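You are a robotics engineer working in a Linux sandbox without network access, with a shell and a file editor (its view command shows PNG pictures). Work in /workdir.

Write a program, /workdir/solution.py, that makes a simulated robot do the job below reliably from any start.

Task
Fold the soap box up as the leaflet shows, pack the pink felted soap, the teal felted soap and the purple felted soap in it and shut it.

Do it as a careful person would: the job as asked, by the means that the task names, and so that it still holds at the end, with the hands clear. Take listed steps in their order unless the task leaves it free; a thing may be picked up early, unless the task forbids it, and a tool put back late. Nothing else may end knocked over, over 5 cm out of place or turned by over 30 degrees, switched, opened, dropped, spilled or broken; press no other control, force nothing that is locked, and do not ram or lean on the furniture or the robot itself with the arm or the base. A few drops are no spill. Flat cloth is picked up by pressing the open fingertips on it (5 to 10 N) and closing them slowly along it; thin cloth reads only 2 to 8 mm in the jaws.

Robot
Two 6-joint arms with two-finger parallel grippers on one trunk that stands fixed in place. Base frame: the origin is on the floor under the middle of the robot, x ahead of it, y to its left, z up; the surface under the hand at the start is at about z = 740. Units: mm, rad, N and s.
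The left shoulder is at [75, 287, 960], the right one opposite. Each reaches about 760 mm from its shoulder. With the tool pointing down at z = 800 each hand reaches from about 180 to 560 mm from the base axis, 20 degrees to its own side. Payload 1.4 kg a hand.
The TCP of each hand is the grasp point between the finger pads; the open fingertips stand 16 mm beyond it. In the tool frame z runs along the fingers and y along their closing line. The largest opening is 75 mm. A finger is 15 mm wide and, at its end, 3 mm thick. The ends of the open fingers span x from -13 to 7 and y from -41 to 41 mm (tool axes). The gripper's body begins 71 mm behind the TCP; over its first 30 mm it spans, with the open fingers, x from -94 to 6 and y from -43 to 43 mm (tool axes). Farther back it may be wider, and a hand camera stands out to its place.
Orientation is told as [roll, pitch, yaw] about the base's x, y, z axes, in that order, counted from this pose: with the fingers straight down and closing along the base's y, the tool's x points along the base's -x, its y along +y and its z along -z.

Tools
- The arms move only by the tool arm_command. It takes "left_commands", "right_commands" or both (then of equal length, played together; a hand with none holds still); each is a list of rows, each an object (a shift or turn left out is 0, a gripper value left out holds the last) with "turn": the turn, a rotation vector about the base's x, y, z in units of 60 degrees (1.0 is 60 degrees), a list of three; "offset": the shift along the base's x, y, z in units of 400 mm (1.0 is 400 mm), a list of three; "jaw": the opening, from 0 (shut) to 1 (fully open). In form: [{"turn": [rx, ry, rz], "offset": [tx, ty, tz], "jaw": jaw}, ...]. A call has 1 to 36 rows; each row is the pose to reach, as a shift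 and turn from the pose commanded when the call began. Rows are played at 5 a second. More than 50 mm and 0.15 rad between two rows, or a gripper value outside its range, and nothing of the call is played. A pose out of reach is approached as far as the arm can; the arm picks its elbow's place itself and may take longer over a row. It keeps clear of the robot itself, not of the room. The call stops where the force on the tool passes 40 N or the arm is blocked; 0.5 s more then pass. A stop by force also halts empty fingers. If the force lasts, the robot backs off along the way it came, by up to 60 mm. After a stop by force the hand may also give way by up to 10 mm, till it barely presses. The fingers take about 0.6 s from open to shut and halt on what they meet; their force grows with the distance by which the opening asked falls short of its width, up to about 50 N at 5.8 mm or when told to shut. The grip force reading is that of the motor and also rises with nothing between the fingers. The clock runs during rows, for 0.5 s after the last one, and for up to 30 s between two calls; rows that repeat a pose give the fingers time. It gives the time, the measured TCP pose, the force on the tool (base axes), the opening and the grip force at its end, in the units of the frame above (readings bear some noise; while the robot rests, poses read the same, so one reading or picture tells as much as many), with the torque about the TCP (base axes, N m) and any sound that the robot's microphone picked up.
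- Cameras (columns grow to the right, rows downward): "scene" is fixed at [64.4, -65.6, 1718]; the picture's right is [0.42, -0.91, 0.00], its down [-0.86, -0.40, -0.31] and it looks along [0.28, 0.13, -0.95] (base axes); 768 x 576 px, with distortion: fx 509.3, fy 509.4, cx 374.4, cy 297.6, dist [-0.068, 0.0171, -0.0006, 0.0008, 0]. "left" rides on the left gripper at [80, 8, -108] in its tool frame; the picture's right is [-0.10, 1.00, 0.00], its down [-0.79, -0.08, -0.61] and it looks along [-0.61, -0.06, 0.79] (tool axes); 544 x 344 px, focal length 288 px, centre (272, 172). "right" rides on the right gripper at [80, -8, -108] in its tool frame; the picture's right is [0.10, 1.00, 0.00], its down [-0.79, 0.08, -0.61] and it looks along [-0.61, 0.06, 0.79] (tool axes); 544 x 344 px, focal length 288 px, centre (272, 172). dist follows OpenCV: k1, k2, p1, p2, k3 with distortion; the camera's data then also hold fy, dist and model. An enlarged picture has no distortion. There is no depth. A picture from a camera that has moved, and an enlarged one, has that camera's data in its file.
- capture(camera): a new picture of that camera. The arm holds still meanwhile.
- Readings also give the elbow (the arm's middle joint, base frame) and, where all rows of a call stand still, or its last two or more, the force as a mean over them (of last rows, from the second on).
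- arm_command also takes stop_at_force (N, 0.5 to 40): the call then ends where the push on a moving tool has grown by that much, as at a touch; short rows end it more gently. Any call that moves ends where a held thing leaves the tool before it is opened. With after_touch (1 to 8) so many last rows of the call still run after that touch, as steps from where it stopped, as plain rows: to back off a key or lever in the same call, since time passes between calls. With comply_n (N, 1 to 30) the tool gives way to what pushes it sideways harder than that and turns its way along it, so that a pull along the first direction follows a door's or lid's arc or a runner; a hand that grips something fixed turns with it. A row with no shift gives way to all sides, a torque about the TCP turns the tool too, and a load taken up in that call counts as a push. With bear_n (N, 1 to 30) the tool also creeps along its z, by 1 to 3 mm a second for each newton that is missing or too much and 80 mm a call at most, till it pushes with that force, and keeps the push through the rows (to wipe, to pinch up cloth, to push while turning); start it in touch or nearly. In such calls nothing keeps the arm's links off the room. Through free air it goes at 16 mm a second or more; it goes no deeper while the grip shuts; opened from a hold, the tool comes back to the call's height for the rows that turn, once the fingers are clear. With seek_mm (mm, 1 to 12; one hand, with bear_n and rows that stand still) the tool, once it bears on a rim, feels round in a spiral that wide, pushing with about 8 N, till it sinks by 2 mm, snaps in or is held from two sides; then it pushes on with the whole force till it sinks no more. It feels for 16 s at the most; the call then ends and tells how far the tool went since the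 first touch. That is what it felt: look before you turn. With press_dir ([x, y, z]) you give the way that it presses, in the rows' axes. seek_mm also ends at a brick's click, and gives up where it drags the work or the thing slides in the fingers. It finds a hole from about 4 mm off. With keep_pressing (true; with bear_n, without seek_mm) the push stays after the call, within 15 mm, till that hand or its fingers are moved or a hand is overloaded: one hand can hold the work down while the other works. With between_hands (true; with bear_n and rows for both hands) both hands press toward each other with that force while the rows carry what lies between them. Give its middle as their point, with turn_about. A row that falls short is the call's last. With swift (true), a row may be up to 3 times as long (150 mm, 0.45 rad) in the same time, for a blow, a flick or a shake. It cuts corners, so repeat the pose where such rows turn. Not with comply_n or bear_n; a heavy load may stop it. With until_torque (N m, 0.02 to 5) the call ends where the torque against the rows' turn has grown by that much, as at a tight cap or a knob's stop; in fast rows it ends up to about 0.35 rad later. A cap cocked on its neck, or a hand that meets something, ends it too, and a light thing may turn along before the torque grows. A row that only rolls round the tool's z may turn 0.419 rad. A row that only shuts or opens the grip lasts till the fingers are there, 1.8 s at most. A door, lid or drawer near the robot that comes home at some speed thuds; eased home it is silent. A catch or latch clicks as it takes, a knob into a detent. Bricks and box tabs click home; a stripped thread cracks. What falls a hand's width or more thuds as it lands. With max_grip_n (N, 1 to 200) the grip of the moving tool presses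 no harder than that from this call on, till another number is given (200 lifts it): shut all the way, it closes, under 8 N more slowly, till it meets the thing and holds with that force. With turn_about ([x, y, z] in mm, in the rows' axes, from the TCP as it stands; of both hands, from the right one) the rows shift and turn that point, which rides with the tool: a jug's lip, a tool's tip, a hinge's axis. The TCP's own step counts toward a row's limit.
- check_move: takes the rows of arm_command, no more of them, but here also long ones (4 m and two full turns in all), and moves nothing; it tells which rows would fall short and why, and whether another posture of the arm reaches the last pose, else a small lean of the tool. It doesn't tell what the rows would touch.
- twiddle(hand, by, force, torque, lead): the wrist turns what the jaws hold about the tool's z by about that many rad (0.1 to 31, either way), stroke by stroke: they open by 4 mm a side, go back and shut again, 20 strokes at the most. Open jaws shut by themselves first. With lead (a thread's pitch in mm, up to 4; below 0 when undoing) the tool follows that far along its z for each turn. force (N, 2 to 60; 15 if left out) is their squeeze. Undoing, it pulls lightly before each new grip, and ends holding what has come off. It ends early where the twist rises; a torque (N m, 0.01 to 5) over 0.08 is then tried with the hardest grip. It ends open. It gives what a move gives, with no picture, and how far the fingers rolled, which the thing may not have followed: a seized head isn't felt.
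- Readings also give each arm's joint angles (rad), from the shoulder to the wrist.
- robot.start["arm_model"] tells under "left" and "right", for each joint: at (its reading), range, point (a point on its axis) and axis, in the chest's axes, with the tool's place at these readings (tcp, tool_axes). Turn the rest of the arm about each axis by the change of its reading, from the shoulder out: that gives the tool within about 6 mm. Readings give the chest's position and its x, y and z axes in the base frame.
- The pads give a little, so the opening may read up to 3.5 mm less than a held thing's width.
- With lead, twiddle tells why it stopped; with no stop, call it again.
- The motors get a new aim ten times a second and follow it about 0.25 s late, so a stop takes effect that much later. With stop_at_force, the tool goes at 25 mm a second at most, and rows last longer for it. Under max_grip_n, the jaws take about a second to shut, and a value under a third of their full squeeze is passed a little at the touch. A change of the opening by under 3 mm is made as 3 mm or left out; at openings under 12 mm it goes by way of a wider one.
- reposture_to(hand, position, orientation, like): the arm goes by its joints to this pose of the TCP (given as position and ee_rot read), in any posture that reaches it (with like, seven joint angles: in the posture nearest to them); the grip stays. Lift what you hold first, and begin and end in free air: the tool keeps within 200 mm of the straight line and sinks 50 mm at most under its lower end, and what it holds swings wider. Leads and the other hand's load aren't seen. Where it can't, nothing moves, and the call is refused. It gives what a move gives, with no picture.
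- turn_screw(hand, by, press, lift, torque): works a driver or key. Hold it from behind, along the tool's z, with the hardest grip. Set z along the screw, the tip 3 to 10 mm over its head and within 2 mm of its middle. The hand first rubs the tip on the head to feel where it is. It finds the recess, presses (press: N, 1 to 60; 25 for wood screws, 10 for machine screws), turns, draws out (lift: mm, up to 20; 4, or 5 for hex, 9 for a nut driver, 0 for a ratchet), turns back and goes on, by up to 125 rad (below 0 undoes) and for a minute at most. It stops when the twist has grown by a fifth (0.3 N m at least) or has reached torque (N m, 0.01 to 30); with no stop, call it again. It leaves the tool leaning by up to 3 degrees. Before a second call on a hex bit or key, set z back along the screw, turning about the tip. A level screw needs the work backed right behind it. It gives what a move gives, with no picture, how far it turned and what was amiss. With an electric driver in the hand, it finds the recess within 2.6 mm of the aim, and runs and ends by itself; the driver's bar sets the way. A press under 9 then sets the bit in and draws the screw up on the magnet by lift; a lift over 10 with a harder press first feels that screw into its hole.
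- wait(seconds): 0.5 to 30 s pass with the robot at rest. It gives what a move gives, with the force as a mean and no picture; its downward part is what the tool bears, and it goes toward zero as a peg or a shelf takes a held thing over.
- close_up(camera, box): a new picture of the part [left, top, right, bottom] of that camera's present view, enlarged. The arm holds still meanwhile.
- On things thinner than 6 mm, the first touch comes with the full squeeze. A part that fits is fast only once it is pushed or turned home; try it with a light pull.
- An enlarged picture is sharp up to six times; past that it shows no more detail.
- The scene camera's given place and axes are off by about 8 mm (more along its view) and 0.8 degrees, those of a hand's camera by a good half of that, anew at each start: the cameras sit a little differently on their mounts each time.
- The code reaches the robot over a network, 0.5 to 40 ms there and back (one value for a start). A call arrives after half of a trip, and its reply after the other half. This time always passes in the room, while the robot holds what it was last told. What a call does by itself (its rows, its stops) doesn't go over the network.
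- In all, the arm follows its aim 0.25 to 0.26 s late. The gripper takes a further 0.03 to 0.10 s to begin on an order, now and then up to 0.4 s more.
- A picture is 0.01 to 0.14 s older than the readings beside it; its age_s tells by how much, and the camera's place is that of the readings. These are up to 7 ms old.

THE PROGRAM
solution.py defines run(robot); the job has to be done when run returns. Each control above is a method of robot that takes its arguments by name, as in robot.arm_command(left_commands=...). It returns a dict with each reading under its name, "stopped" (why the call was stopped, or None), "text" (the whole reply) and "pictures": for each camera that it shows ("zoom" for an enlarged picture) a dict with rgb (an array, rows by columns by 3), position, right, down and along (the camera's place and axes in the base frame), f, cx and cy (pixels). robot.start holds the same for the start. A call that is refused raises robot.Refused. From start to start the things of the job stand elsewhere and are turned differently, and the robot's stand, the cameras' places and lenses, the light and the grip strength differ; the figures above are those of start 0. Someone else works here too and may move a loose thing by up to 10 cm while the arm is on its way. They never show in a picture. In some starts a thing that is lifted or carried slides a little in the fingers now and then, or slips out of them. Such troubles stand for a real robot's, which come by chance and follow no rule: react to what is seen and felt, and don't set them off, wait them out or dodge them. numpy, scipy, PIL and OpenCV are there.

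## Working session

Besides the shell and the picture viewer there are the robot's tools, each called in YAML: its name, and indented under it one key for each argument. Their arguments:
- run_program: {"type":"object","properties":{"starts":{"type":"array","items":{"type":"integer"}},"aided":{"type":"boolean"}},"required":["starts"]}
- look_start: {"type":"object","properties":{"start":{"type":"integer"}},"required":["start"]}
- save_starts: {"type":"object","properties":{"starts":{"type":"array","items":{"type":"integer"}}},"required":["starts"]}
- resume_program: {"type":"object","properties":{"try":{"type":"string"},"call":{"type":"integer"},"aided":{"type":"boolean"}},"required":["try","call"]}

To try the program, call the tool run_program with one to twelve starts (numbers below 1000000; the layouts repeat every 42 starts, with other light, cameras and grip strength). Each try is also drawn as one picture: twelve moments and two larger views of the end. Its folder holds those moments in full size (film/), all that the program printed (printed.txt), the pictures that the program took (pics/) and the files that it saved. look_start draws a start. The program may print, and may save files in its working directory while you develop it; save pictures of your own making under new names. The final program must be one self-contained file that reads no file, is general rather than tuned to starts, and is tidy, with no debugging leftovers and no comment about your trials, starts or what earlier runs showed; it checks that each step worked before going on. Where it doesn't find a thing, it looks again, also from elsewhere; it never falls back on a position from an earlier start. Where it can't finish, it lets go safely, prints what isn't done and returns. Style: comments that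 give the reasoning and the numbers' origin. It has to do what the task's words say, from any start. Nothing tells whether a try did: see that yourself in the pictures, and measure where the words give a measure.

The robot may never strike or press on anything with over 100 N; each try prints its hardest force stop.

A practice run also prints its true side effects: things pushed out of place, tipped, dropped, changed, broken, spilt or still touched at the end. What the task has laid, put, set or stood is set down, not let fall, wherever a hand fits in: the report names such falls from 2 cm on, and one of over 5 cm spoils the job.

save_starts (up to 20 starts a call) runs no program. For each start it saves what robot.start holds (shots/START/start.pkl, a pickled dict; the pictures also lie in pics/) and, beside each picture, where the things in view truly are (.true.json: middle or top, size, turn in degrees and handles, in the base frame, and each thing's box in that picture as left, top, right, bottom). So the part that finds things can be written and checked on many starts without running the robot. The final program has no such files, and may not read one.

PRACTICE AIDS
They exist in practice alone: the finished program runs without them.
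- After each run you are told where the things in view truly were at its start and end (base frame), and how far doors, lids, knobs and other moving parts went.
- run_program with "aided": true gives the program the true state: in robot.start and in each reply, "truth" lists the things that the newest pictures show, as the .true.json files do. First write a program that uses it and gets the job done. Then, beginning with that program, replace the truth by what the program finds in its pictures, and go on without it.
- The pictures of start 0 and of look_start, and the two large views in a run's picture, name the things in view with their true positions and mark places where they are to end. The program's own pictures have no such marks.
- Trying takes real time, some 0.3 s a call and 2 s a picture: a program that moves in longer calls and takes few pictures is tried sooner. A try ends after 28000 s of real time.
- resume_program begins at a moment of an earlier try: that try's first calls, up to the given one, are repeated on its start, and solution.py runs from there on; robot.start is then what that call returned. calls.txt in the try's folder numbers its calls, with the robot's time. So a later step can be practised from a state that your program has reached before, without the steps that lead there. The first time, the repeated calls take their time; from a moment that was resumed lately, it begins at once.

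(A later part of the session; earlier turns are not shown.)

```bash
cd /workdir; cat src/a_geom.py src/c_move.py
```

```text
import itertools

import cv2
import numpy as np
from scipy.ndimage import gaussian_filter, map_coordinates, maximum_filter1d
from scipy.optimize import least_squares
from scipy.spatial.transform import Rotation

HANDS = ("left", "right")
TABLE = 740.0
EX, EY, EZ = np.eye(3)


class GiveUp(Exception):
    """A step has failed and cannot be repaired."""


def vec(*x):
    return np.array(x, float)


def unit(x):
    return np.asarray(x, float) / np.linalg.norm(x)


def sin(deg):
    return np.sin(np.radians(deg))


def cos(deg):
    return np.cos(np.radians(deg))


def rot(rotvec):
    return cv2.Rodrigues(np.asarray(rotvec, float))[0]


def turn(axis, deg):
    return rot(np.asarray(axis, float) * np.radians(deg))


def rotvec(R):
    return Rotation.from_matrix(R).as_rotvec()


def aim(along, closing):
    """Tool axes for fingers that point `along` and close as near to `closing` as that allows."""
    z = unit(along)
    y = unit(closing - z * (z @ closing))
    return np.c_[np.cross(y, z), y, z]


# ---------------------------------------------------------------- the arms
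# Link lengths and ranges are those of robot.start["arm_model"], without its locked third joint.

SIDE = {"left": -1, "right": 1}
DOWN = np.diag([-1.0, 1, -1])
Q_MIN = vec(-2.583, -1.536, 0.035, -1.536, 0.035, -2.059)
Q_MAX = vec(3.019, 2.059, 3.054, 1.536, 3.107, 2.059)
Q_SQUARE = vec(0, 0, np.pi / 2, np.pi / 2, np.pi / 2, 0)
WRIST_TO_TCP = vec(44, 0, 166.3)


def shoulder(hand):
    return vec(60, -300 * SIDE[hand], 960)


def links(hand, q):
    """Place and axes of the six links; the last is the tool."""
    s, d = SIDE[hand], q - Q_SQUARE
    R1 = rot(EZ * s * d[0])
    R2 = R1 @ rot(EY * d[1])
    R3 = R2 @ rot(EY * d[2])
    R4 = R3 @ rot(EY * d[3])
    R5 = R4 @ rot(-EX * s * d[4])
    R6 = R5 @ rot(-EZ * s * d[5]) @ DOWN
    p1 = shoulder(hand)
    p2 = p1 + R1 @ [20, 0, 0]
    p3 = p2 + R2 @ [0, 0, 264]
    p4 = p3 + R3 @ [245, 0, 60]
    p5 = p4 + R4 @ [0, 0, -74]
    return [(p1, R1), (p2, R2), (p3, R3), (p4, R4), (p5, R5), (p5 + R6 @ WRIST_TO_TCP, R6)]


def forward(hand, q):
    return links(hand, q)[5]


def inverse(hand, p, R):
    """Joint angles (elbow up) for a tool pose, or None beyond the arm's length."""
    s = SIDE[hand]
    w = p - R @ WRIST_TO_TCP - shoulder(hand)
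    swing = np.arctan2(w[1], w[0])
    Q = rot(-EZ * swing) @ R @ DOWN
    pitch = np.arctan2(Q[0, 2], Q[2, 2])
    x = np.hypot(w[0], w[1]) - 20 + 74 * np.sin(pitch)
    z = w[2] + 74 * np.cos(pitch)
    k = (264 ** 2 + x * x + z * z - 245 ** 2 - 60 ** 2) / (2 * 264 * np.hypot(x, z))
    if abs(k) > 1:
        return None
    upper = np.arctan2(x, z) - np.arccos(k)
    fore = np.arctan2(x - 264 * np.sin(upper), z - 264 * np.cos(upper)) - np.arctan2(245, 60)
    lean, roll = np.arcsin(np.clip(-Q[1, 2], -1, 1)), np.arctan2(Q[1, 0], Q[1, 1])
    return Q_SQUARE + [s * swing, upper, fore - upper, pitch - fore, -s * lean, -s * roll]


def joint_room(q):
    """Radians to the nearest end of a joint's range."""
    return -1.0 if q is None else min((q - Q_MIN).min(), (Q_MAX - q).min())


def jacobian(hand, q, point):
    """Motion (mm, rad) of a point that rides with the tool, for each radian of each joint."""
    L, s = links(hand, q), SIDE[hand]
    axes = np.array([s * L[0][1][:, 2], L[1][1][:, 1], L[2][1][:, 1], L[3][1][:, 1],
                     -s * L[4][1][:, 0], -s * L[4][1][:, 2]])
    pivots = np.array([L[i][0] for i in (0, 1, 2, 3, 4, 4)])
    return np.c_[np.cross(axes, point - pivots), axes].T


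# ---------------------------------------------------------------- the blank
# Box frame: origin under the middle of the base, u (x) to the far side wall, v (y) to the lid.
# The outline was measured in enlarged pictures of the flat blank.

CARD = 2.7
HALF = 86.5
WALL = 47.0


def mirrored(outline):
    return [(-u, v) for u, v in outline[::-1]]


def symmetric(half):
    return half + mirrored(half)


# name: parent, a point on the crease, the crease's axis (folding up is positive), outline
PANELS = {
    "base": (None, None, None, symmetric([(HALF, -HALF), (HALF, HALF)])),
    "front": ("base", (0, -HALF), (-1, 0), symmetric([(88, -133.5), (88, -HALF)])),
    "top": ("front", (0, -133.5), (-1, 0), symmetric([(84, -140.5), (84, -133.5)])),
    "inner": ("top", (0, -140.5), (-1, 0),
              symmetric([(31, -185), (32, -188), (63, -188), (64, -185), (80.6, -185), (83.8, -140.5)])),
    "back": ("base", (0, HALF), (1, 0), symmetric([(86, HALF), (86, 133.5)])),
    "lid": ("back", (0, 133.5), (1, 0), symmetric([(82, 133.5), (82, 295.5), (76.5, 297)])),
    "flap": ("lid", (0, 297), (1, 0), symmetric([(76.5, 297), (65.5, 334)])),
}
for _name, _s in (("far", 1), ("near", -1)):
    _own = (lambda outline: outline) if _s > 0 else mirrored
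    PANELS[_name] = ("base", (HALF * _s, 0), (0, -_s),
                     _own([(HALF, -83.2), (133.4, -83.2), (133.4, 83.2), (HALF, 83.2)]))
    PANELS[_name + " front ear"] = (_name, (0, -83.2), (-1, 0), _own(
        [(89.3, -83.2), (89.3, -142.9), (121.4, -142.9), (131.4, -122.5), (131.4, -83.2)]))
    PANELS[_name + " back ear"] = (_name, (0, 83.2), (1, 0), _own(
        [(89.3, 83.2), (131.4, 83.2), (131.4, 117.5), (121, 137.1), (89.3, 137.1)]))
    PANELS[_name + " wing"] = ("lid", (82 * _s, 0), (0, -_s), _own(
        [(82, 138.4), (90.5, 140.4), (99, 146.3), (106.2, 154.6), (112.9, 166), (120.7, 182),
         (120.7, 273.3), (82, 288.5)]))
SLOTS = [[(29, -81.7), (29, -77.7), (66, -77.7), (66, -81.7)]]
SLOTS.append(mirrored(SLOTS[0]))
NAMES = list(PANELS)


def lineage(name):
    """The creases between the base and a panel."""
    return [] if name == "base" else lineage(PANELS[name][0]) + [name]


def inside(outline, x):
    """Which of the points x lie in the polygon."""
    a = np.asarray(outline, float)
    b = np.roll(a, -1, 0)
    u, v = x[:, :1], x[:, 1:2]
    rise = np.where(b[:, 1] == a[:, 1], 1e-9, b[:, 1] - a[:, 1])
    crossed = ((a[:, 1] > v) != (b[:, 1] > v)) & (u < a[:, 0] + (v - a[:, 1]) * (b[:, 0] - a[:, 0]) / rise)
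    return crossed.sum(1) % 2 == 1


class Box:
    """Where the blank lies and how far each crease is folded (degrees)."""

    def __init__(self, xy, yaw, angles=None):
        self.xy, self.yaw = vec(*xy), float(yaw)
        self.angles = dict.fromkeys(NAMES[1:], 0.0) | (angles or {})

    def changed(self, angles=None):
        return Box(self.xy, self.yaw, self.angles | (angles or {}))

    @property
    def R(self):
        return turn(EZ, self.yaw)

    def world(self, x):
        return np.asarray(x, float) @ self.R.T + [*self.xy, TABLE]

    def local(self, x):
        return (np.asarray(x, float) - [*self.xy, TABLE]) @ self.R

    def placed(self):
        """For each panel, the turn and shift that take its flat coordinates into the base frame."""
        out = {"base": (self.R, vec(*self.xy, TABLE))}
        for name in NAMES[1:]:
            parent, point, axis, _ = PANELS[name]
            R, pivot = turn([*axis, 0], self.angles[name]), vec(*point, CARD / 2)
            Rp, tp = out[parent]
            out[name] = Rp @ R, Rp @ (pivot - R @ pivot) + tp
        return out

    def point(self, name, u, v):
        """Box coordinates of the point of a panel that lay at u, v in the flat blank."""
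        R, t = self.placed()[name]
        return self.local(R @ [u, v, CARD / 2] + t)


# ---------------------------------------------------------------- moving

# N m per radian by which a joint falls short of its command, and the degrees that friction eats.
STIFFNESS = vec(76, 76, 76, 9, 9, 9)
FRICTION = np.radians([0.25, 0.6, 0.5, 0.3, 0.25, 0.25])
TIP = 16.0
ANSWER = 0.7
OTHER = dict(zip(HANDS, HANDS[::-1]))
PARKED = {h: inverse(h, vec(200, -480 * SIDE[h], 1000), turn(EZ, -60 * SIDE[h]) @ DOWN) for h in HANDS}


def beads(a, b, radius, count):
    return [[*(vec(*a) + (vec(*b) - a) * f), radius] for f in np.linspace(0, 1, count)]


def arm_spheres(hand, q, opening=75):
    """Spheres (x, y, z, radius) that fill an arm; the last eight are the fingers."""
    y = opening / 2
    tool = beads([-20, 0, -115], [80, -8 * SIDE[hand], -108], 10, 6)
    tool += [[90, -8 * SIDE[hand], -120, 22], [-80, 0, -110, 20]]
    for x in (-12, -44, -78):
        tool += beads([x, -28, -82], [x, 28, -82], 21, 3) + beads([x, -y - 10, -62], [x, y + 10, -62], 19, 2)
    for k in (-1, 1):
        tool += [[-3, k * (y + 1), 8, 8], [-5, k * (y + 3), -10, 11], [-8, k * (y + 6), -32, 15],
                 [-32, k * (y + 6), -35, 16]]
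    shapes = [beads([0, 0, 0], [0, 0, 264], 42, 6),
              beads([0, 0, 0], [50, 0, 60], 48, 2) + beads([60, 0, 60], [215, 0, 60], 36, 5),
              beads([0, 0, 0], [35, 0, 0], 44, 2) + beads([62, 0, -40], [80, 0, -76], 42, 2),
              beads([0, 0, 0], [0, 0, -60], 38, 3), tool]
    return np.vstack([np.c_[np.array(s)[:, :3] @ R.T + p, np.array(s)[:, 3]]
                      for s, (p, R) in zip(shapes, links(hand, q)[1:])])


def body_room(spheres):
    """Distance of wrist and hand from where the controller stops them before the robot's own body."""
    s = spheres[13:]
    return (s[:, 0] - s[:, 3] - np.where(s[:, 2] - s[:, 3] < 880, 160, 135)).min()


def gap(a, b):
    """Least distance between two sets of spheres."""
    return (np.linalg.norm(a[:, None, :3] - b[None, :, :3], axis=2) - a[:, None, 3] - b[None, :, 3]).min()


def panel_grid(name):
    corners = np.array(PANELS[name][3], float)
    axes = [np.linspace(lo + 0.5, hi - 0.5, int((hi - lo) / 14) + 2) for lo, hi in zip(corners.min(0), corners.max(0))]
    grid = np.array(list(itertools.product(*axes)))
    grid = np.vstack([grid[inside(corners, grid)], corners])
    return np.c_[grid, np.full(len(grid), CARD / 2)]


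PANEL_GRIDS = {name: panel_grid(name) for name in NAMES}


def card_points(box, names=NAMES):
    placed = box.placed()
    return np.vstack([PANEL_GRIDS[n] @ placed[n][0].T + placed[n][1] for n in names])


def card_spheres(box, names=NAMES):
    """The raised parts of the card, as small spheres."""
    x = card_points(box, names)
    x = x[x[:, 2] > TABLE + 6]
    return np.c_[x, np.full(len(x), 2.0)]


class Pose:
    """The tool point `at` lies at x, with tool axes R, and pushes with `force`; all in the base frame."""

    def __init__(self, x, R, at=(0, 0, TIP), force=(0, 0, 0)):
        self.x, self.R, self.at, self.force = vec(*x), R, vec(*at), vec(*force)

    def shifted(self, by, force=(0, 0, 0)):
        return Pose(self.x + by, self.R, self.at, force)

    def pushing(self, force):
        return Pose(self.x, self.R, self.at, force)

    def toward(self, other, f):
        start = self.x + self.R @ (other.at - self.at)
        return Pose(start + (other.x - start) * f, rot(rotvec(other.R @ self.R.T) * f) @ self.R, other.at,
                    self.force + (other.force - self.force) * f)

    def joints(self, hand):
        return inverse(hand, self.x - self.R @ self.at, self.R)

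    def command(self, hand):
        """The joints are springs: aiming past the pose by torque over stiffness gives the force."""
        q = self.joints(hand)
        if q is None:
            raise GiveUp("a pose is out of reach")
        return q + jacobian(hand, q, self.x)[:3].T @ self.force / 1000 / STIFFNESS


class Rig:
    """The robot, moved in true places: the belief's joint offsets are taken out of every command."""

    def __init__(self, robot):
        self.robot, self.reading, self.belief = robot, robot.start, Belief()
        self.fixtures, self.holder = np.array([[2000.0, 0, 0, 1]]), None
        self.scene = View(robot.start["pictures"]["scene"], "scene")
        self.jaw = {h: self.opening(h) for h in HANDS}
        self.sent, self.asked, self.lead, self.goal = {}, {}, {}, {}
        self.resume(PARKED)

    def resume(self, joints=None):
        """Rows count from the last command, which a stop replaces: an absolute move makes it known again."""
        for h in HANDS:
            q = self.read_joints(h) if joints is None else joints[h]
            p, R = self.sent[h] = forward(h, q)
            self.reading = self.robot.reposture_to(
                hand=h, position=p.tolist(), orientation=Rotation.from_matrix(R @ DOWN).as_euler("xyz").tolist(),
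                like=np.insert(q, 2, 0).tolist())
            self.asked[h], self.lead[h] = q, np.zeros(6)
            self.goal[h] = Pose(*forward(h, self.aimed(h)), at=(0, 0, 0))
        self.holder = None

    def read_joints(self, hand):
        return np.array(self.reading[hand + "_joint angles"])[[0, 1, 3, 4, 5, 6]]

    def aimed(self, hand):
        return self.asked[hand] + self.belief.offsets(hand)

    def flex(self, hand):
        """Under load the links give by a further 8 % of what the motors give, which no reading shows."""
        return 0.08 * (self.read_joints(hand) - self.asked[hand])

    def joints(self, hand):
        return self.read_joints(hand) + self.belief.offsets(hand) + self.flex(hand)

    def pose(self, hand, at=(0, 0, TIP)):
        p, R = forward(hand, self.joints(hand))
        return Pose(p + R @ at, R, at)

    def push(self, hand, at):
        """The force at a tool point that would explain how far it has stayed behind its command."""
        q = self.joints(hand)
        J = jacobian(hand, q, self.pose(hand, at).x)[:3]
        return 1000 * np.linalg.solve(J / STIFFNESS @ J.T, J @ (self.aimed(hand) - q))

    def opening(self, hand):
        return self.reading[hand + "_gripper_width"]

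    def look(self, camera):
        picture = self.robot.capture(camera=camera)["pictures"][camera]
        return View(picture, camera, self.read_joints(camera), self.flex(camera))

    def overview(self, points=None):
        """The scene camera's picture, enlarged round these points (else round the card)."""
        if points is None:
            points = card_points(self.belief.box)
        self.scene.correct(self.belief.state)
        px = self.scene.project(points)
        box = np.clip([px.min(0) - 18, px.max(0) + 18], 0, self.scene.tan.shape[::-1]).astype(int)
        return View(self.robot.close_up(camera="scene", box=box.ravel().tolist())["pictures"]["zoom"], "scene")

    def play(self, paths, jaws=None, **options):
        """Plays rows of true joint angles; False if they were stopped."""
        rows = []
        for i in range(max(map(len, paths.values()))):
            # Rows of 38 mm and 0.11 rad at the most, so that with the lead they stay in 50 mm and 0.15 rad.
            count = 1
            for h, path in paths.items():
                fine = [forward(h, q) for q in np.linspace(self.aimed(h), path[i], 5)]
                count = max(count, *(int(4 * max(np.linalg.norm(p1 - p0) / 38, np.linalg.norm(rotvec(R1 @ R0.T)) / 0.11)) + 1
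                                     for (p0, R0), (p1, R1) in zip(fine, fine[1:])))
            for left in range(count, 0, -1):
                rows.append({h: (*self.command(h, self.aimed(h) + (path[i] - self.aimed(h)) / left),
                                 {"jaw": jaws[h][i] / 75} if jaws and h in jaws else {}) for h, path in paths.items()})
        for i in range(0, len(rows), 36):
            call = {}
            for h in paths:
                p0, R0 = self.sent[h]
                call[h + "_commands"] = [
                    {"offset": ((p - p0) / 400).tolist(), "turn": (rotvec(R @ R0.T) / (np.pi / 3)).tolist()} | jaw
                    for p, R, jaw in (row[h] for row in rows[i:i + 36])]
                self.sent[h] = rows[i:i + 36][-1][h][:2]
            self.reading = self.robot.arm_command(**call, **options)
            if "out of reach" in self.reading["text"]:
                raise GiveUp("a row fell short")
            if self.reading["stopped"]:
                self.resume()
                return False
        return True

    def command(self, hand, q):
        """The tool pose to ask for. A joint stays behind by its friction, so the command leads by that much."""
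        lead = self.lead[hand]
        self.lead[hand] = lead + np.clip(2 * (q - self.aimed(hand)), np.minimum(-FRICTION - lead, 0),
                                         np.maximum(FRICTION - lead, 0))
        self.asked[hand] = q - self.belief.offsets(hand)
        return forward(hand, self.asked[hand] + self.lead[hand])

    def follow(self, hand, steps, jaws=None, **options):
        """Plays one row for each pose and opening.

        If the other hand holds the card down, it answers every level push with the opposite one.
        """
        paths = {hand: [step.command(hand) for step in steps]}
        if self.holder == OTHER[hand]:
            hold = self.goal[self.holder]
            paths[self.holder] = [hold.pushing(hold.force - step.force * [1, 1, 0] * ANSWER).command(self.holder)
                                  for step in steps]
        self.goal[hand] = steps[-1]
        if jaws is not None:
            self.jaw[hand] = jaws[-1]
        return self.play(paths, None if jaws is None else {hand: np.clip(jaws, 0, 75)}, **options)

    def move(self, hand, *poses, speed=12, rate=4, jaw=None, **options):
        """Straight moves through the poses, at most `speed` mm and `rate` degrees a row."""
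        steps = []
        for start, pose in zip((self.goal[hand], *poses), poses):
            (p0, R0), (p1, R1) = forward(hand, start.command(hand)), forward(hand, pose.command(hand))
            turned = np.degrees(np.linalg.norm(rotvec(R1 @ R0.T)))
            count = int(max(np.linalg.norm(p1 - p0) / speed, turned / rate)) + 1
            steps += [start.toward(pose, (k + 1) / count) for k in range(count)]
        jaws = None if jaw is None else np.linspace(self.jaw[hand], jaw, len(steps) + 1)[1:]
        return self.follow(hand, steps, jaws, **options)

    def grip(self, hand, opening, force=200, rows=3):
        """Works the fingers alone: such a call isn't stopped when the card turns between them."""
        self.jaw[hand] = opening
        self.reading = self.robot.arm_command(**{hand + "_commands": [{"jaw": opening / 75}] * rows}, max_grip_n=force)
        if self.reading["stopped"]:
            self.resume()
        return self.opening(hand)

    def settle(self, hand, within=0.8):
        """In free air: adds to the command what the joints have fallen short by."""
        goal = self.goal[hand]
        for _ in range(4):
            if np.linalg.norm(self.pose(hand, goal.at).x - goal.x) < within:
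                return
            short = self.aimed(hand) - self.joints(hand)
            self.lead[hand] = np.clip(self.lead[hand] + short, -3 * FRICTION, 3 * FRICTION)
            self.play({hand: [self.aimed(hand)]})

    def clearance(self, hand, q, obstacles, opening=75):
        """Distance of an arm from the table, the robot's trunk and the obstacles."""
        s = arm_spheres(hand, q, opening)
        low = s[13:][s[13:, 2] - s[13:, 3] < 900]
        trunk = (low[:, 0] - low[:, 3]).min() - 130 if len(low) else 100
        return min((s[:, 2] - s[:, 3]).min() - TABLE, trunk, gap(s, obstacles))

    def obstacles(self, hand, names=NAMES):
        other = OTHER[hand]
        arm = arm_spheres(other, self.joints(other), self.opening(other)) + [0, 0, 0, 12]
        return np.vstack([self.fixtures, card_spheres(self.belief.box, names), arm])

    def travel(self, hand, target):
        """Goes by the joints to a pose or joint angles, round whatever is in the way."""
        start = self.joints(hand)
        end = target.joints(hand) if isinstance(target, Pose) else target
        if joint_room(end) < 0:
            raise GiveUp("a pose is out of reach")
        obstacles = self.obstacles(hand)
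        opening = max(self.opening(hand), 30)
        ends = [self.clearance(hand, q, obstacles, opening) for q in (start, end)]

        def free(a, b):
            for q in np.linspace(a, b, int(abs(b - a).max() / 0.05) + 2)[1:-1]:
                # 20 mm of room, less only close to an end that has less.
                need = min(20, *(room - 3 + 50 * abs(q - e).max() for room, e in zip(ends, (start, end))))
                if self.clearance(hand, q, obstacles, opening) < need:
                    return False
            return True

        def raised(q, by):
            p, R = forward(hand, q)
            return inverse(hand, p + by, R)

        def routes():
            yield []
            for height in (40, 90, 150):
                yield [raised(start, EZ * height), raised(end, EZ * height)]
            dice = np.random.default_rng(0)
            for k in range(300):
                up = [raised(q, EZ * dice.uniform(10, 120) - forward(hand, q)[1][:, 2] * dice.uniform(0, 60))
                      for q in (start, end)]
                middle = PARKED[hand] if k % 8 == 0 else (start + end) / 2 + dice.normal(0, 0.35, 6) - [0, 0.3, 0, 0, 0, 0]
                yield [up[0], middle, up[1]]

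        for route in routes():
            stops = [start, *route, end]
            if min(map(joint_room, stops[1:])) >= 0 and all(map(free, stops, stops[1:])):
                break
        else:
            raise GiveUp("no free way for the " + hand + " arm")
        self.goal[hand] = target if isinstance(target, Pose) else Pose(*forward(hand, end), at=(0, 0, 0))
        if not self.play({hand: [*route, end, end]}):
            raise GiveUp("the " + hand + " arm met something on its way")
```

```bash
cd /workdir; cat src/d_fold.py f1.py f2.py dev.py solution.py; cat logs.sh mont.py build.py
```

```text
# ---------------------------------------------------------------- choosing the arms' places

def ease(hand, poses, obstacles, opening=75):
    """How well an arm can take these poses: the least of its margins, each scaled to millimetres."""
    margins, shapes = [], []
    for pose in poses:
        q = pose.joints(hand)
        if joint_room(q) < 0:
            return -1000, None
        loaded = pose.command(hand)
        s = arm_spheres(hand, q, opening)
        # A straight elbow (its reading under 0.4) has neither reach nor stiffness to spare.
        margins += [200 * (min(joint_room(loaded), joint_room(q), q[2] - 0.4) - 0.03),
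                    body_room(arm_spheres(hand, loaded, opening)),
                    (s[:-8, 2] - s[:-8, 3]).min() - TABLE, gap(s[:-8], obstacles)]
        shapes.append(s)
    return min(margins), np.vstack(shapes)


class Hinge:
    """Poses astride a crease whose parent lies on the table."""

    def __init__(self, name, along, flip, lean=0):
        _, point, axis, outline = PANELS[name]
        self.name, self.flip, self.lean = name, flip, lean
        self.axis = vec(*axis, 0)
        self.out = np.cross(EZ, self.axis)
        self.origin = vec(*point, 0) + abs(self.axis) * along
        self.width = 0.5 * inside(outline, (self.origin + np.arange(0.25, 170, 0.5)[:, None] * self.out)[:, :2]).sum()

    def pose(self, box, inward, up, roll, opening, press=0, share=0, shove=0):
        """The inner fingertip is `inward` of the crease and the hand rolled that way.

        `share` is the part of the press that the outer fingertip bears.
        """
        R = box.R @ turn(self.axis, roll) @ turn(self.out, self.lean) @ aim(-EZ, self.out * self.flip)
        tip = vec(-7 * np.sign(round(R[2, 0], 1)), -self.flip * opening / 2, TIP)
        aside = vec(0, self.flip * opening * share, 0)
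        return Pose(box.world(self.origin - self.out * inward + EZ * up) + R @ aside, R, tip + aside,
                    -EZ * press - box.R @ self.out * shove)


class Corner:
    """Poses in which one fingertip pins the flat wall beside an ear while the other pushes the ear round."""

    def __init__(self, name, flip, lean, middle):
        side, (_, v), _, outline = PANELS[name]
        self.name, self.flip, self.lean, self.middle = name, flip, lean, middle
        u = PANELS[side][1][0]
        self.origin, self.out, self.inward = vec(u, v, 0), EY * np.sign(v), -EX * np.sign(u)
        self.length = abs(np.array(outline)[:, 1] - v).max()
        # The pinning finger stands clear of the ear's end, half way round its path.
        self.pin = self.origin + self.way(middle) * (self.length + 13)

    def way(self, angle):
        return self.out * cos(angle) + self.inward * sin(angle)

    def pose(self, box, angle, up=1.5, press=0):
        """The pose and opening with which the ear stands at `angle`."""
        push, roll = self.way(angle + 90), np.interp(angle - self.middle, [-62, -12, 48], [3.5, 7, 16])
        touch = self.origin + self.way(angle) * (42 - 8 * ((angle - self.middle) / 75) ** 2)
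        line = touch - self.pin
        for _ in range(3):
            # The fingertip is 14 mm wide and 4 mm thick.
            along = unit(line) @ push
            line = touch - push * (CARD / 2 + 7 * np.sqrt(1 - along ** 2) + 4 * max(along, 0)) - self.pin
        closing = unit(line) * cos(roll) + EZ * sin(roll)
        opening = min(np.linalg.norm(line) / cos(roll), 75)
        trailing = np.sign(np.cross(self.inward, self.out)[2])
        R = box.R @ turn(closing, self.lean * trailing) @ aim(-EZ + closing * closing[2], closing * self.flip)
        tip = vec(-7 * np.sign(round(R[2, 0], 1)), -self.flip * opening / 2, TIP)
        return Pose(box.world(self.pin + EZ * up) + R[:, 0] * tip[0], R, tip, -EZ * press), opening
import sys,time;sys.path.insert(0,'/workdir')
from dev import *
def choose(rig,name,alongs,keys,leans=(0,20,-20)):
    box=rig.belief.box;ob=np.vstack([rig.fixtures,card_spheres(box,[n for n in NAMES if name not in lineage(n)])]);best=(-1e9,)
    for h,al,fl,le in itertools.product(HANDS,alongs,(1,-1),leans):
        c=Hinge(name,al,fl,le);e=ease(h,keys(c,box)+[c.pose(box,30,110,-3,75)],ob)[0]
        sc=min(e,20)-abs(le)/4-abs(al-alongs[0])/15+e/100+(fl>0)
        if sc>best[0]: best=(sc,h,c,e)
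    log('choose',name,best[1],best[2].origin,best[2].flip,best[2].lean,best[3]);return best[1:3]
def hover(rig,h,c,rng={},tag=''):
    rig.travel(h,c.pose(rig.belief.box,30,110,-3,75));rig.grip(h,75,rows=1) if rig.opening(h)<70 else 0;see(rig,['scene',h],rng,tag)
def leave(rig,h,c,w):
    rig.grip(h,w,rows=3);p=rig.pose(h);rig.move(h,p,speed=15);rig.move(h,p.shifted(-p.R[:,2]*30+EZ*25))
def prise(rig,h,c,F=16,L=2,r=35):
    B=rig.belief.box;e=c.width*cos(B.angles[c.name]);w=e+17
    rig.move(h,c.pose(B,10,9,-3,w),speed=10,jaw=w,max_grip_n=200);rig.settle(h)
    rig.move(h,c.pose(B,10,1.5,-3,w,0,.15),c.pose(B,10,1.5,-3,w,4,.15),speed=4)
    w=e+5;rig.grip(h,w,rows=2);log(' near',tips(rig,h,c));rig.move(h,c.pose(B,4,1.5,-3,w,4,.15),c.pose(B,4,1.5,-3,w,F,.15,L),speed=5);log(' pressed',tips(rig,h,c))
    w=e-1;rig.grip(h,w,rows=3);log(' clamp',w,tips(rig,h,c))
    ok=rig.move(h,c.pose(B,2,1.5,r,w+3,F,0,L),rate=2,speed=8);log(' rolled',tips(rig,h,c))
    if ok: rig.robot.wait(seconds=3);rig.move(h,c.pose(B,2,1.5,r-15,w+3,F/3),c.pose(B,2,3,r-15,w+3),rate=5)
    leave(rig,h,c,w+14)
def pinch(rig,h,c,r=32):
    B=rig.belief.box;w=c.width*cos(B.angles[c.name])+18
    rig.move(h,c.pose(B,10,9,-5,w),speed=10,jaw=w,max_grip_n=200);rig.settle(h)
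    rig.move(h,c.pose(B,9,3,-5,w,2),speed=4)
    rig.grip(h,0,rows=5);log(' pinch',tips(rig,h,c))
    ok=rig.opening(h)<8;z=np.clip(tips(rig,h,c)[1],4,40)
    arc=lambda t,f:c.pose(B,z*sin(t)+1.4*cos(t),z*cos(t),t,2.5,f)
    if ok: ok=rig.move(h,*[arc(t,2.5) for t in np.linspace(0,r,4)],speed=8);log(' over',tips(rig,h,c));rig.robot.wait(seconds=4)
    if ok: rig.move(h,arc(r/2,2),arc(0,1),rate=6)
    leave(rig,h,c,56)
def squeeze(rig,h,c,goal,r=32,F=16,L=3):
    B=rig.belief.box;a0=B.angles[c.name];W=c.width;X=min(W+8,65-W*cos(a0));log(' X',X)
    rig.move(h,c.pose(B,X,W+15,4,75),speed=15,jaw=75,max_grip_n=200);rig.move(h,c.pose(B,X,9,4,75),speed=10);rig.settle(h)
    rig.move(h,c.pose(B,X,1.5,4,75),c.pose(B,X,1.5,4,75,4),c.pose(B,X,1.5,4,75,F),speed=4);log(' pressed',tips(rig,h,c))
    ok=rig.move(h,c.pose(B,X,1.5,r,75,F,0,L),rate=3);log(' rolled',tips(rig,h,c))
    w=X*sin(42)/sin(42+r)-2;ws=np.linspace(75,w,int((75-w)/3.05)+1)
    ok=ok and rig.follow(h,[c.pose(B,X,1.5,r,x+2,F,np.interp(x,[w,60],[.3,0]),L) for x in np.r_[ws[1:],w,w]],np.r_[ws,w]);log(' closed',tips(rig,h,c));truth(rig,'',h)
    rho=np.hypot(X-w*cos(r),w*sin(r));e=np.degrees(np.arcsin(rho*sin(180-goal)/w))
    if ok: ok=rig.move(h,c.pose(B,rho*cos(180-goal)+w*cos(e),1.5,e,w,F+2,.65),rate=2);log(' flat',tips(rig,h,c))
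    if ok:
        rig.robot.wait(seconds=8);truth(rig,'',h);rig.move(h,c.pose(B,X+3,1.5,r,w,F,.3),rate=3)
        ws=np.linspace(w,75,9)[1:];rig.follow(h,[c.pose(B,X+3,1.5,r,w,F/2) for w in ws],ws);rig.move(h,c.pose(B,X+3,3,15,75))
    leave(rig,h,c,75)
def fold(rig,name,alongs,goal=98,top=168):
    last=None;extra=0
    for k in range(10):
        a0=rig.belief.box.angles[name]
        if a0>goal-4: return
        if a0<25: op,keys=prise,lambda c,b:[c.pose(b,10,1,-3,64,16,.15,2),c.pose(b,2,1,35,50,16,0,2)]
        elif a0<55: op,keys=pinch,lambda c,b:[c.pose(b,10,2,-3,64,10),c.pose(b,3,6,30,0)]
        else: op,keys=lambda *a:squeeze(*a,top),lambda c,b:[c.pose(b,48,2,4,75,14),c.pose(b,48,2,32,75,14)]
        h,c=choose(rig,name,alongs,keys)
        if (h,c.flip,c.lean,*c.origin)!=last: rig.travel(OTHER[h],PARKED[OTHER[h]]);hover(rig,h,c)
        last=(h,c.flip,c.lean,*c.origin)
        op(rig,h,c);hover(rig,h,c,{name:(0,120)},'after')
def ear(rig,name,lo=80,top=145):
    angs=lambda a,b:np.linspace(a,b,int(abs(b-a)/5)+2)
    for k in range(5):
        box=rig.belief.box;a0=box.angles[name];side=box.angles[PANELS[name][0]]
        if a0>lo: return
        s=a0-17;goal=min(s+122,top);mid=(s+goal)/2+3
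        ob=np.vstack([rig.fixtures,card_spheres(box)]);best=(-1e9,)
        for h,fl,le in itertools.product(HANDS,(1,-1),(10,15,20,25)):
            c=Corner(name,fl,le,mid);ps=[c.pose(box,a,1.5,16)[0] for a in np.linspace(s,goal,8)]+[c.pose(box,s,110)[0]]
            good=(ps[3].R[:,0]@box.R@c.way(mid+90))>0
            e=ease(h,ps,ob)[0];sc=min(e,12)+4*good-abs(le-(15 if good else 25))/4+e/100
            if sc>best[0]: best=(sc,h,c,e,good)
        _,h,c,e,good=best;log('choose',name,h,c.flip,c.lean,e,good,s,goal)
        rig.travel(OTHER[h],PARKED[OTHER[h]])
        rig.travel(h,c.pose(box,s,110)[0]);rig.grip(h,75,rows=1);see(rig,['scene',h]);B=rig.belief.box
        P,w=c.pose(B,s,55);rig.move(h,P,speed=20,jaw=w);rig.move(h,c.pose(B,s,9)[0]);rig.settle(h)
        rig.move(h,c.pose(B,s)[0],c.pose(B,s,1.5,4)[0],c.pose(B,s,1.5,16)[0],speed=4)
        def go(a,b,F):
            ps,ws=zip(*[c.pose(B,x,1.5,F) for x in angs(a,b)]);ok=rig.follow(h,ps+ps[-1:],ws[:1]+ws);P,w=c.pose(B,b,1.5,F);p=rig.pose(h,P.at)
            log('  swept',b,(p.x-P.x)@B.R,np.degrees(rotvec(p.R@P.R.T)),w,rig.opening(h));return ok
        ok=go(s,goal,16)
        if ok: rig.robot.wait(seconds=7);truth(rig,'',h);ok=go(goal,.63*goal-20,12)
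        p=rig.pose(h);rig.move(h,p,p.shifted(-p.R[:,2]*65),speed=15);rig.grip(h,75,rows=1)
        rig.travel(h,c.pose(B,mid,120)[0]);see(rig,['scene',h],{name:(0,120)},'after')
        if goal==top: top+=8
def nudge(rig,name):
    h,c=choose(rig,name,(0,-20,20),lambda c,b:[c.pose(b,48,2,4,75,14),c.pose(b,48,2,32,75,14)])
    rig.travel(OTHER[h],PARKED[OTHER[h]]);hover(rig,h,c);squeeze(rig,h,c,96,F=12,L=2);hover(rig,h,c,tag='nudged')
import sys;sys.path.insert(0,'/workdir')
from f1 import *
def tip_pose(c,box,s,z,roll,w,k,fs=0,fz=0):
    "fingertip k (-1 inner, 1 outer) at s inward, z up"
    R=box.R@turn(c.axis,roll)@turn(c.out,c.lean)@aim(-EZ,c.out*c.flip)
    return Pose(box.world(c.origin-c.out*s+EZ*z),R,vec(-7*np.sign(round(R[2,0],1)),k*c.flip*w/2,TIP),EZ*fz-box.R@c.out*fs)
def pressers(box,spots,tilts,aways):
    for spot,tilt,away,az in itertools.product(spots,tilts,aways,range(0,360,30)):
        R=box.R@aim(-EZ*cos(tilt)-vec(cos(away),sin(away),0)*sin(tilt),vec(cos(az),sin(az),0))
        yield Pose(box.world([*spot,1.5]),R,vec(-7*np.sign(round(R[2,0],1)),0,TIP),-EZ*18)
def team(rig,h,options,holds):
    "options: list of (thing, poses, opening)"
    box=rig.belief.box;card=card_spheres(box);ob=np.vstack([rig.fixtures,card]);g=OTHER[h];H=[];W=[]
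    for P in holds:
        e,s=ease(g,[P,P.shifted(EZ*50)],ob,0)
        if e>0: H.append((min(e,gap(s,card)+3),P,s))
    for o,ps,w in options:
        e,s=ease(h,ps,rig.fixtures,w)
        if e>0: W.append((e,o,s))
    H.sort(key=lambda x:-x[0]);best=max(((min(a[0],b[0],gap(a[2],b[2])-10,12)-abs(a[1].lean)/5+b[0]/100,a[1],b[1]) for a in W for b in H[:60]),key=lambda x:x[0])
    log('team',len(W),len(H),best[0],best[1].flip,best[1].lean,best[1].origin,box.local(best[2].x),best[2].R[:,2]@box.R,best[2].R[:,0]@box.R);return best[1:]
def hold(rig,g,P):
    rig.travel(g,P.shifted(EZ*50));rig.grip(g,0,rows=1);rig.move(g,P.shifted(EZ*8));rig.settle(g)
    rig.move(g,P.pushing((0,0,0)),P.pushing(-EZ*4),P,speed=5);rig.holder=g
def unhold(rig,g):
    rig.holder=None;p=rig.pose(g);rig.move(g,p,p.shifted(EZ*25-p.R[:,2]*40),speed=15)
def lift_path(c,B,R,N=5,end=100):
    ps=[]
    for f in np.arange(0,end+.1,2.5):
        over=np.interp(f,[0,30,90],[1.5,1.5,22]);rad=np.interp(f,[0,35,60],[N,N,0]);tan=np.interp(f,[0,10],[0,230/R])
        ps.append(tip_pose(c,B,-R*cos(f)-1.35*sin(f),1.35+R*sin(f)-over,-8,50,1,rad*cos(f)+tan*sin(f),-rad*sin(f)+tan*cos(f)))
    return ps
def where(rig,h,c,k):
    x=rig.belief.box.local(rig.pose(h,(0,k*c.flip*rig.opening(h)/2,TIP)).x)-c.origin;return vec(-x@c.out,x[2],rig.opening(h))
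def lift(rig,h,c,R):
    B=rig.belief.box;T=lambda s,z,*f:tip_pose(c,B,s,z,-8,50,1,*f)
    rig.move(h,T(-R-9,30),jaw=50,speed=20);rig.move(h,T(-R-9,7));rig.settle(h)
    rig.move(h,T(-R-9,0),T(-R-9,0,0,-2),T(-R,0,2,-2),T(-R,0,6,-1),speed=3);log(' at edge',where(rig,h,c,1))
    ps=lift_path(c,B,R);ok=rig.follow(h,ps[:13]);log(' 30',where(rig,h,c,1));truth(rig,'','scene')
    ok=ok and rig.follow(h,ps[13:]);log(' up',where(rig,h,c,1));rig.robot.wait(seconds=4);truth(rig,'','scene')
    if ok: rig.move(h,ps[-8].pushing((0,0,0)),ps[20].pushing((0,0,0)))
    p=rig.pose(h);rig.move(h,p.shifted(EZ*50),speed=20)
def roll_path(c,B,r0=55):
    keys=np.array([(-88,30,r0,46,0,0),(-25,31,r0,46,0,0),(-1.4,32,r0,46,5,-3),(-1.4,32,45,44,6,-3),(-1.4,32,30,41,6,-3.5),(-1.4,32,15,38,6,-4),(-1.4,32,0,34,6,-4),(-1.4,26,0,26,6,-4),(-1.4,21,0,17,6,-3),(-1.4,20,0,10,5,-2)],float)
    ps,ws,marks=[],[],[]
    for a,b,n in zip(keys,keys[1:],(8,6,4,5,5,5,4,3,3)):
        for s,z,r,w,fs,fz in np.linspace(a,b,n+1)[1:]: ps.append(tip_pose(c,B,s,z,-r,w,1,fs,fz));ws.append(w)
        marks.append(len(ps))
    return ps,ws,marks
def roll(rig,h,c,FM=19):
    B=rig.belief.box;ps,ws,marks=roll_path(c,B);P=ps[0];g=OTHER[h];H=rig.goal[g]
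    def rehold():
        if rig.holder is None: rig.move(g,H);rig.holder=g
    rig.travel(h,P.shifted(EZ*15-P.R[:,2]*15));rig.move(h,P,jaw=ws[0]);rig.settle(h,2)
    ok=rig.follow(h,ps[:marks[1]],ws[:marks[1]]);fz=-3;truth(rig,'',h)
    for z,r,w in ((30,45,45),(30,30,42),(30,15,39),(29,5,35),(25,0,28),(21,0,20),(20,0,13),(20,0,10)):
        for k in range(3):
            rehold();P=tip_pose(c,B,-1.4,z,-r,w,1,6 if w>15 else 3,fz);ok=rig.move(h,P,jaw=w,rate=3,speed=6)
            f=rig.push(h,P.at)@B.R;o=where(rig,h,c,1);fz=np.clip(f[2],-FM,-3) if ok else fz
            if ok and (o[1]<z+7 or P.force[2]<=-FM): break
        log(' roll',z,r,w,o,f,rig.reading[h+'_gripper_force']);truth(rig,'',h)
    keep(rig,'clamped')
    rig.grip(h,7,rows=5);log(' shut',where(rig,h,c,1),rig.reading[h+'_gripper_force']);truth(rig,'',h)
    p=rig.pose(h);rig.move(h,p);rig.grip(h,30);rig.move(h,p.shifted(-p.R[:,2]*60-B.R[:,1]*10),speed=20)
def dirn(a): return vec(-cos(a),sin(a))
def carry_path(c,B,ell,f1=85,phi=90,n=20):
    ps=[]
    for f,P in np.linspace((0,90),(f1,phi),n):
        x=vec(0,1.35)+47*dirn(f)+7*dirn((f+P)/2)+ell*dirn(P)
        ps.append(tip_pose(c,B,*x,P-90,0,0,*(dirn(f+90)*np.interp(f,[0,30],[0,3]))))
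    return ps
def raise_end(rig,h,c,goal=25):
    for k in range(5):
        hover(rig,h,c,{c.name:(0,70)} if k else {},'pr')
        if rig.belief.box.angles[c.name]+rig.belief.box.angles['inner']*(c.name=='top')>goal: return
        prise(rig,h,c)
def front(rig,stage=0):
    box=rig.belief.box;opts=[]
    for fl,le in itertools.product((1,-1),(0,15,25)):
        c=Hinge('front',0,fl,le);opts.append((c,carry_path(c,box,5)[::4]+roll_path(c,box)[0][::6],50))
    c,P=team(rig,'right',opts,pressers(box,[(0,35),(-30,35),(30,35)],(30,45),(60,90,120)));h='right'
    ci=Hinge('top',0,c.flip,c.lean);ci.width=51.5
    if stage<1:
        g,cp=choose(rig,'top',(0,),lambda c,b:[c.pose(b,10,1,-3,64,16,.15,2),c.pose(b,2,1,35,50,16,0,2)]);rig.travel(OTHER[g],PARKED[OTHER[g]]);cp.width=51.5;raise_end(rig,g,cp);keep(rig,'prised')
    if stage<2:
        rig.travel('left',PARKED['left']);hover(rig,h,ci);B=rig.belief.box
        hold(rig,'left',Pose(B.world(box.local(P.x)),B.R@box.R.T@P.R,P.at,P.force))
        w=ci.width*cos(B.angles['inner']+B.angles['top'])+18
        rig.move(h,ci.pose(B,10,9,-5,w),speed=10,jaw=w,max_grip_n=200);rig.settle(h)
        rig.move(h,ci.pose(B,9,3,-5,w,2),speed=4);rig.grip(h,0,rows=5);log(' pinch',tips(rig,h,ci));truth(rig,'',h)
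        ell=np.clip(tips(rig,h,ci)[1]-8,0,35);ps=carry_path(c,B,ell)
        ok=rig.move(h,*ps[:10]);truth(rig,'',h);ok=ok and rig.move(h,*ps[10:]);log(' top',where(rig,h,c,0));rig.robot.wait(seconds=5);truth(rig,'',h)
        if ok: rig.move(h,*ps[-1:10:-1],ps[11].pushing((0,0,0)))
        rig.grip(h,30);p=rig.pose(h);rig.move(h,p,p.shifted(-p.R[:,2]*60),speed=15)
        see(rig,['scene','right'],tag='lifted');keep(rig,'lifted')
    c.lean=max(c.lean,24);roll(rig,'right',c);unhold(rig,'left');see(rig,['scene','right'],tag='rolled');keep(rig,'rolled')
from core import *
import core,pickle
np.set_printoptions(precision=1,suppress=True,linewidth=200)
from card import NAMES as _N
TN={'soap box '+v:k.replace('F',' front ear').replace('B',' back ear').replace('W',' wing') for k,v in _N.items()}
LOG=None
def log(*a):
    global LOG
    if LOG is None: LOG=open('log.txt','w')
    print(*[round(x,1) if isinstance(x,float) else x for x in a],file=LOG,flush=True)
class Spy:
    """logs odd texts, counts calls, keeps truth"""
    def __init__(s,r,n=0): s._r=r;s.n=n;s.start=r.start;s.T={};s.Refused=r.Refused;s.note(r.start)
    def note(s,d):
        s.new={t['name']:t for t in d.get('truth',[])};s.T.update(s.new)
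    def __getattr__(s,k):
        def f(**kw):
            d=getattr(s._r,k)(**kw);s.n+=1
            if k in('capture','close_up'): s.note(d)
            else:
                x=[l[:260] for l in d['text'].split('\n') if not l.startswith(('left_','right_','chest','t:','stops so far','left joints allow','right joints allow'))]
                if x and k=='arm_command': log('  TEXT',s.n,x)
            return d
        return f
short=lambda k:''.join(w[0] for w in k.split()).upper() if ' ' in k else k
_last={}
def truth(rig,tag='',cam='scene'):
    if cam: v=rig.overview() if cam=='scene' else rig.look(cam)
    T=rig.robot.T;b=T.get('soap box',{})
    a={TN[k]:t['now'] for k,t in T.items() if k in TN}
    log(rig.robot.n,tag,'(%d %d %d%s)'%(*b.get('centre',(0,0))[:2],b.get('yaw',0),' tilt %d'%b['tilt'] if b.get('tilt') else ''),' '.join(f'{short(k)}={a[k]}' for k in NAMES if abs(a.get(k,0)-_last.get(k,0))>.7));_last.update({k:v for k,v in a.items() if abs(v-_last.get(k,0))>.7})
    return a
def keep(rig,name):
    d={k:v for k,v in rig.__dict__.items() if k!='robot'};d['reading']={k:v for k,v in rig.reading.items() if k!='pictures'}
    pickle.dump((d,rig.robot.n),open(name+'.pkl','wb'));log('KEEP',name,'call',rig.robot.n)
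def restore(robot,path):
    d,n=pickle.load(open('/workdir/runs/'+path+'.pkl','rb'));rig=Rig.__new__(Rig);rig.holder=None;rig.__dict__.update(d);rig.robot=Spy(robot,n);return rig
def overlay(box,view,name,s=2):
    im=cv2.resize(view.rgb.astype(np.uint8),None,fx=s,fy=s,interpolation=cv2.INTER_CUBIC)
    _,_,px,_,backed=visible_edges(box,view)
    for p,b in zip(px,backed): cv2.circle(im,tuple(int(round(x)) for x in (p+.5)*s-.5),1,(0,80,255) if b else (255,0,0),-1)
    cv2.imwrite(name+'.jpg',im[...,::-1])
def boot(robot,dx=290):
    rig=Rig(Spy(robot));T=rig.robot.T['soap box'];rig.belief.put(Box(T['centre'][:2],T['yaw']))
    rig.fixtures=np.array([[T['centre'][0]+dx,y,z,20] for y in range(-100,500,30) for z in range(750,1050,30)],float)
    return rig
def calibrate(rig,h,n=3):
    box=rig.belief.box;rng=np.random.default_rng(2);ob=rig.obstacles(h);C=[]
    for i in range(600):
        el=rng.uniform(0,40);az=rng.uniform(0,360);ro=rng.uniform(0,360)
        R=aim([sin(el)*cos(az),sin(el)*sin(az),-cos(el)],vec(cos(ro),sin(ro),0));a=R@[-.61,0,.79]
        if a[2]>-.75: continue
        P=Pose(box.world([0,0,0])-a*300,R,at=(80,0,-108));q=P.joints(h)
        if joint_room(q)>.15 and rig.clearance(h,q,ob)>40: C.append((q,P))
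    C.sort(key=lambda c:c[0][5]*SIDE[h]);C=[C[int(f*(len(C)-1))] for f in np.linspace(.03,.97,n)]
    for i,(q,P) in enumerate(C):
        rig.travel(h,P);v=rig.look(h)
        if i==0: rig.belief.learn_mount(v,finger_tips(v))
        rig.belief=rig.belief.fitted([v],reaches=(24,16,10,6,4,3,3));log(h,np.round(agreement(rig.belief.box,[v])),np.degrees(rig.belief.offsets(h)),rig.belief.box.xy)
_sv=[0];CHEAT=[True]
def see(rig,cams,ranges={},tag='',**kw):
    vs=[rig.overview() if c=='scene' else rig.look(c) for c in cams];pri=rig.belief;_sv[0]+=1
    T={TN[k]:t['now'] for k,t in rig.robot.T.items() if k in TN}
    pickle.dump(([pack(v) for v in vs],pri,ranges,T,rig.robot.T.get('soap box'),{h:(rig.joints(h),rig.opening(h)) for h in HANDS}),open(f'v{_sv[0]:02d}.pkl','wb'))
    if CHEAT[0]:
        pri=pri.copy();pri.angles.update(T);ranges={k:v for k,v in ranges.items() if k not in T}
    rig.belief=pri.followed(vs,ranges,**kw)
    for v in vs: overlay(rig.belief.box,v,f'o{_sv[0]:02d}{v.camera[0]}_{tag}')
    truth(rig,tag,None);log('   seen',rig.belief.box.xy,rig.belief.box.yaw,{k:round(float(rig.belief.angles[k]),1) for k in ranges},np.round(agreement(rig.belief.box,vs)))
def pack(v):
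    d={k:x for k,x in v.__dict__.items() if k not in('tan','light')};d['rgb']=cv2.imencode('.png',v.rgb.astype(np.uint8))[1];return d

def calib(rig):
    v=rig.overview();rig.belief=rig.belief.followed([v],{},30,4);log('scene',v.tan.shape,v.focal,np.round(agreement(rig.belief.box,[v])),rig.belief.state[27:])
    for h in HANDS: calibrate(rig,h);rig.travel(h,PARKED[h])
def leaflet25(rig):
    rig.fixtures=np.array([[*(vec(620,511,740)+(vec(661,99,740)-vec(620,511,740))*a+vec(64,6,295)*b),8] for a in np.linspace(0,1,22) for b in np.linspace(0,1,16)])
def tips(rig,h,c):
    w=rig.opening(h);o=[]
    for k in(-1,1):
        x=rig.belief.box.local(rig.pose(h,(0,k*c.flip*w/2,TIP)).x)-c.origin;o+=[-x@c.out,x[2]]
    return np.array(o+[w,rig.reading[h+'_gripper_force']])
def parts(hand,pose,ob=None,w=50):
    q=pose.joints(hand)
    if q is None or joint_room(q)<-1: return None
    l=pose.command(hand);s=arm_spheres(hand,q,w)
    return np.degrees(q).round().astype(int).tolist(),round(float(joint_room(q)),2),round(float(joint_room(l)),2),round(body_room(arm_spheres(hand,l,w))),round((s[:-8,2]-s[:-8,3]).min()-TABLE),None if ob is None else round(gap(s[:-8],ob))
def offline(path):
    global LOG
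    import sys;LOG=sys.stdout;return restore(type('R',(),{'start':{},'Refused':0}),path)
import sys;sys.path.insert(0,'/workdir')
from f2 import *
def run(robot):
    rig=restore(robot,'042_start25/near_back_ear');front(rig)
#!/bin/bash
# logs.sh N [width] [grep -v pattern]
cd /workdir; for d in $(ls -d runs/* | sort -t/ -k2 -n | tail -${1:-1}); do echo "== $d"; grep -v -E "${3:-^err}" $d/log.txt | sed "s/ the commanded pose is now the measured one//; s/np.float64//g" | cut -c1-${2:-170}; tail -4 $d/printed.txt | cut -c1-200; done
import sys,glob,os,numpy as np,cv2
from PIL import Image
# mont.py pattern [cols] [width] [run]
runs=sorted(glob.glob('/workdir/runs/*'),key=lambda d:int(os.path.basename(d).split('_')[0]))
d=runs[-1] if len(sys.argv)<5 else [r for r in runs if os.path.basename(r).startswith(sys.argv[4])][0]
f=[]
for p in sys.argv[1].split(','): f+=sorted(glob.glob(d+'/'+p))
cols=int(sys.argv[2]) if len(sys.argv)>2 else 3;w=int(sys.argv[3]) if len(sys.argv)>3 else 500
I=[]
for x in f:
    a=np.array(Image.open(x).convert('RGB'));a=cv2.resize(a,(w,int(w*a.shape[0]/a.shape[1])),interpolation=cv2.INTER_AREA)
    cv2.putText(a,os.path.basename(x)[:-4],(4,14),0,.5,(255,255,0),1);I.append(a)
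h=max(a.shape[0] for a in I);I=[np.pad(a,((0,h-a.shape[0]),(0,0),(0,0))) for a in I]
while len(I)%cols:I.append(I[0]*0)
Image.fromarray(np.vstack([np.hstack(I[i:i+cols]) for i in range(0,len(I),cols)])).save('/workdir/tmp/a.png');print(len(f))
import glob
src=''.join(open(f).read() for f in sorted(glob.glob('/workdir/src/[a-z]_*.py')))
open('/workdir/core.py','w').write(src)
```

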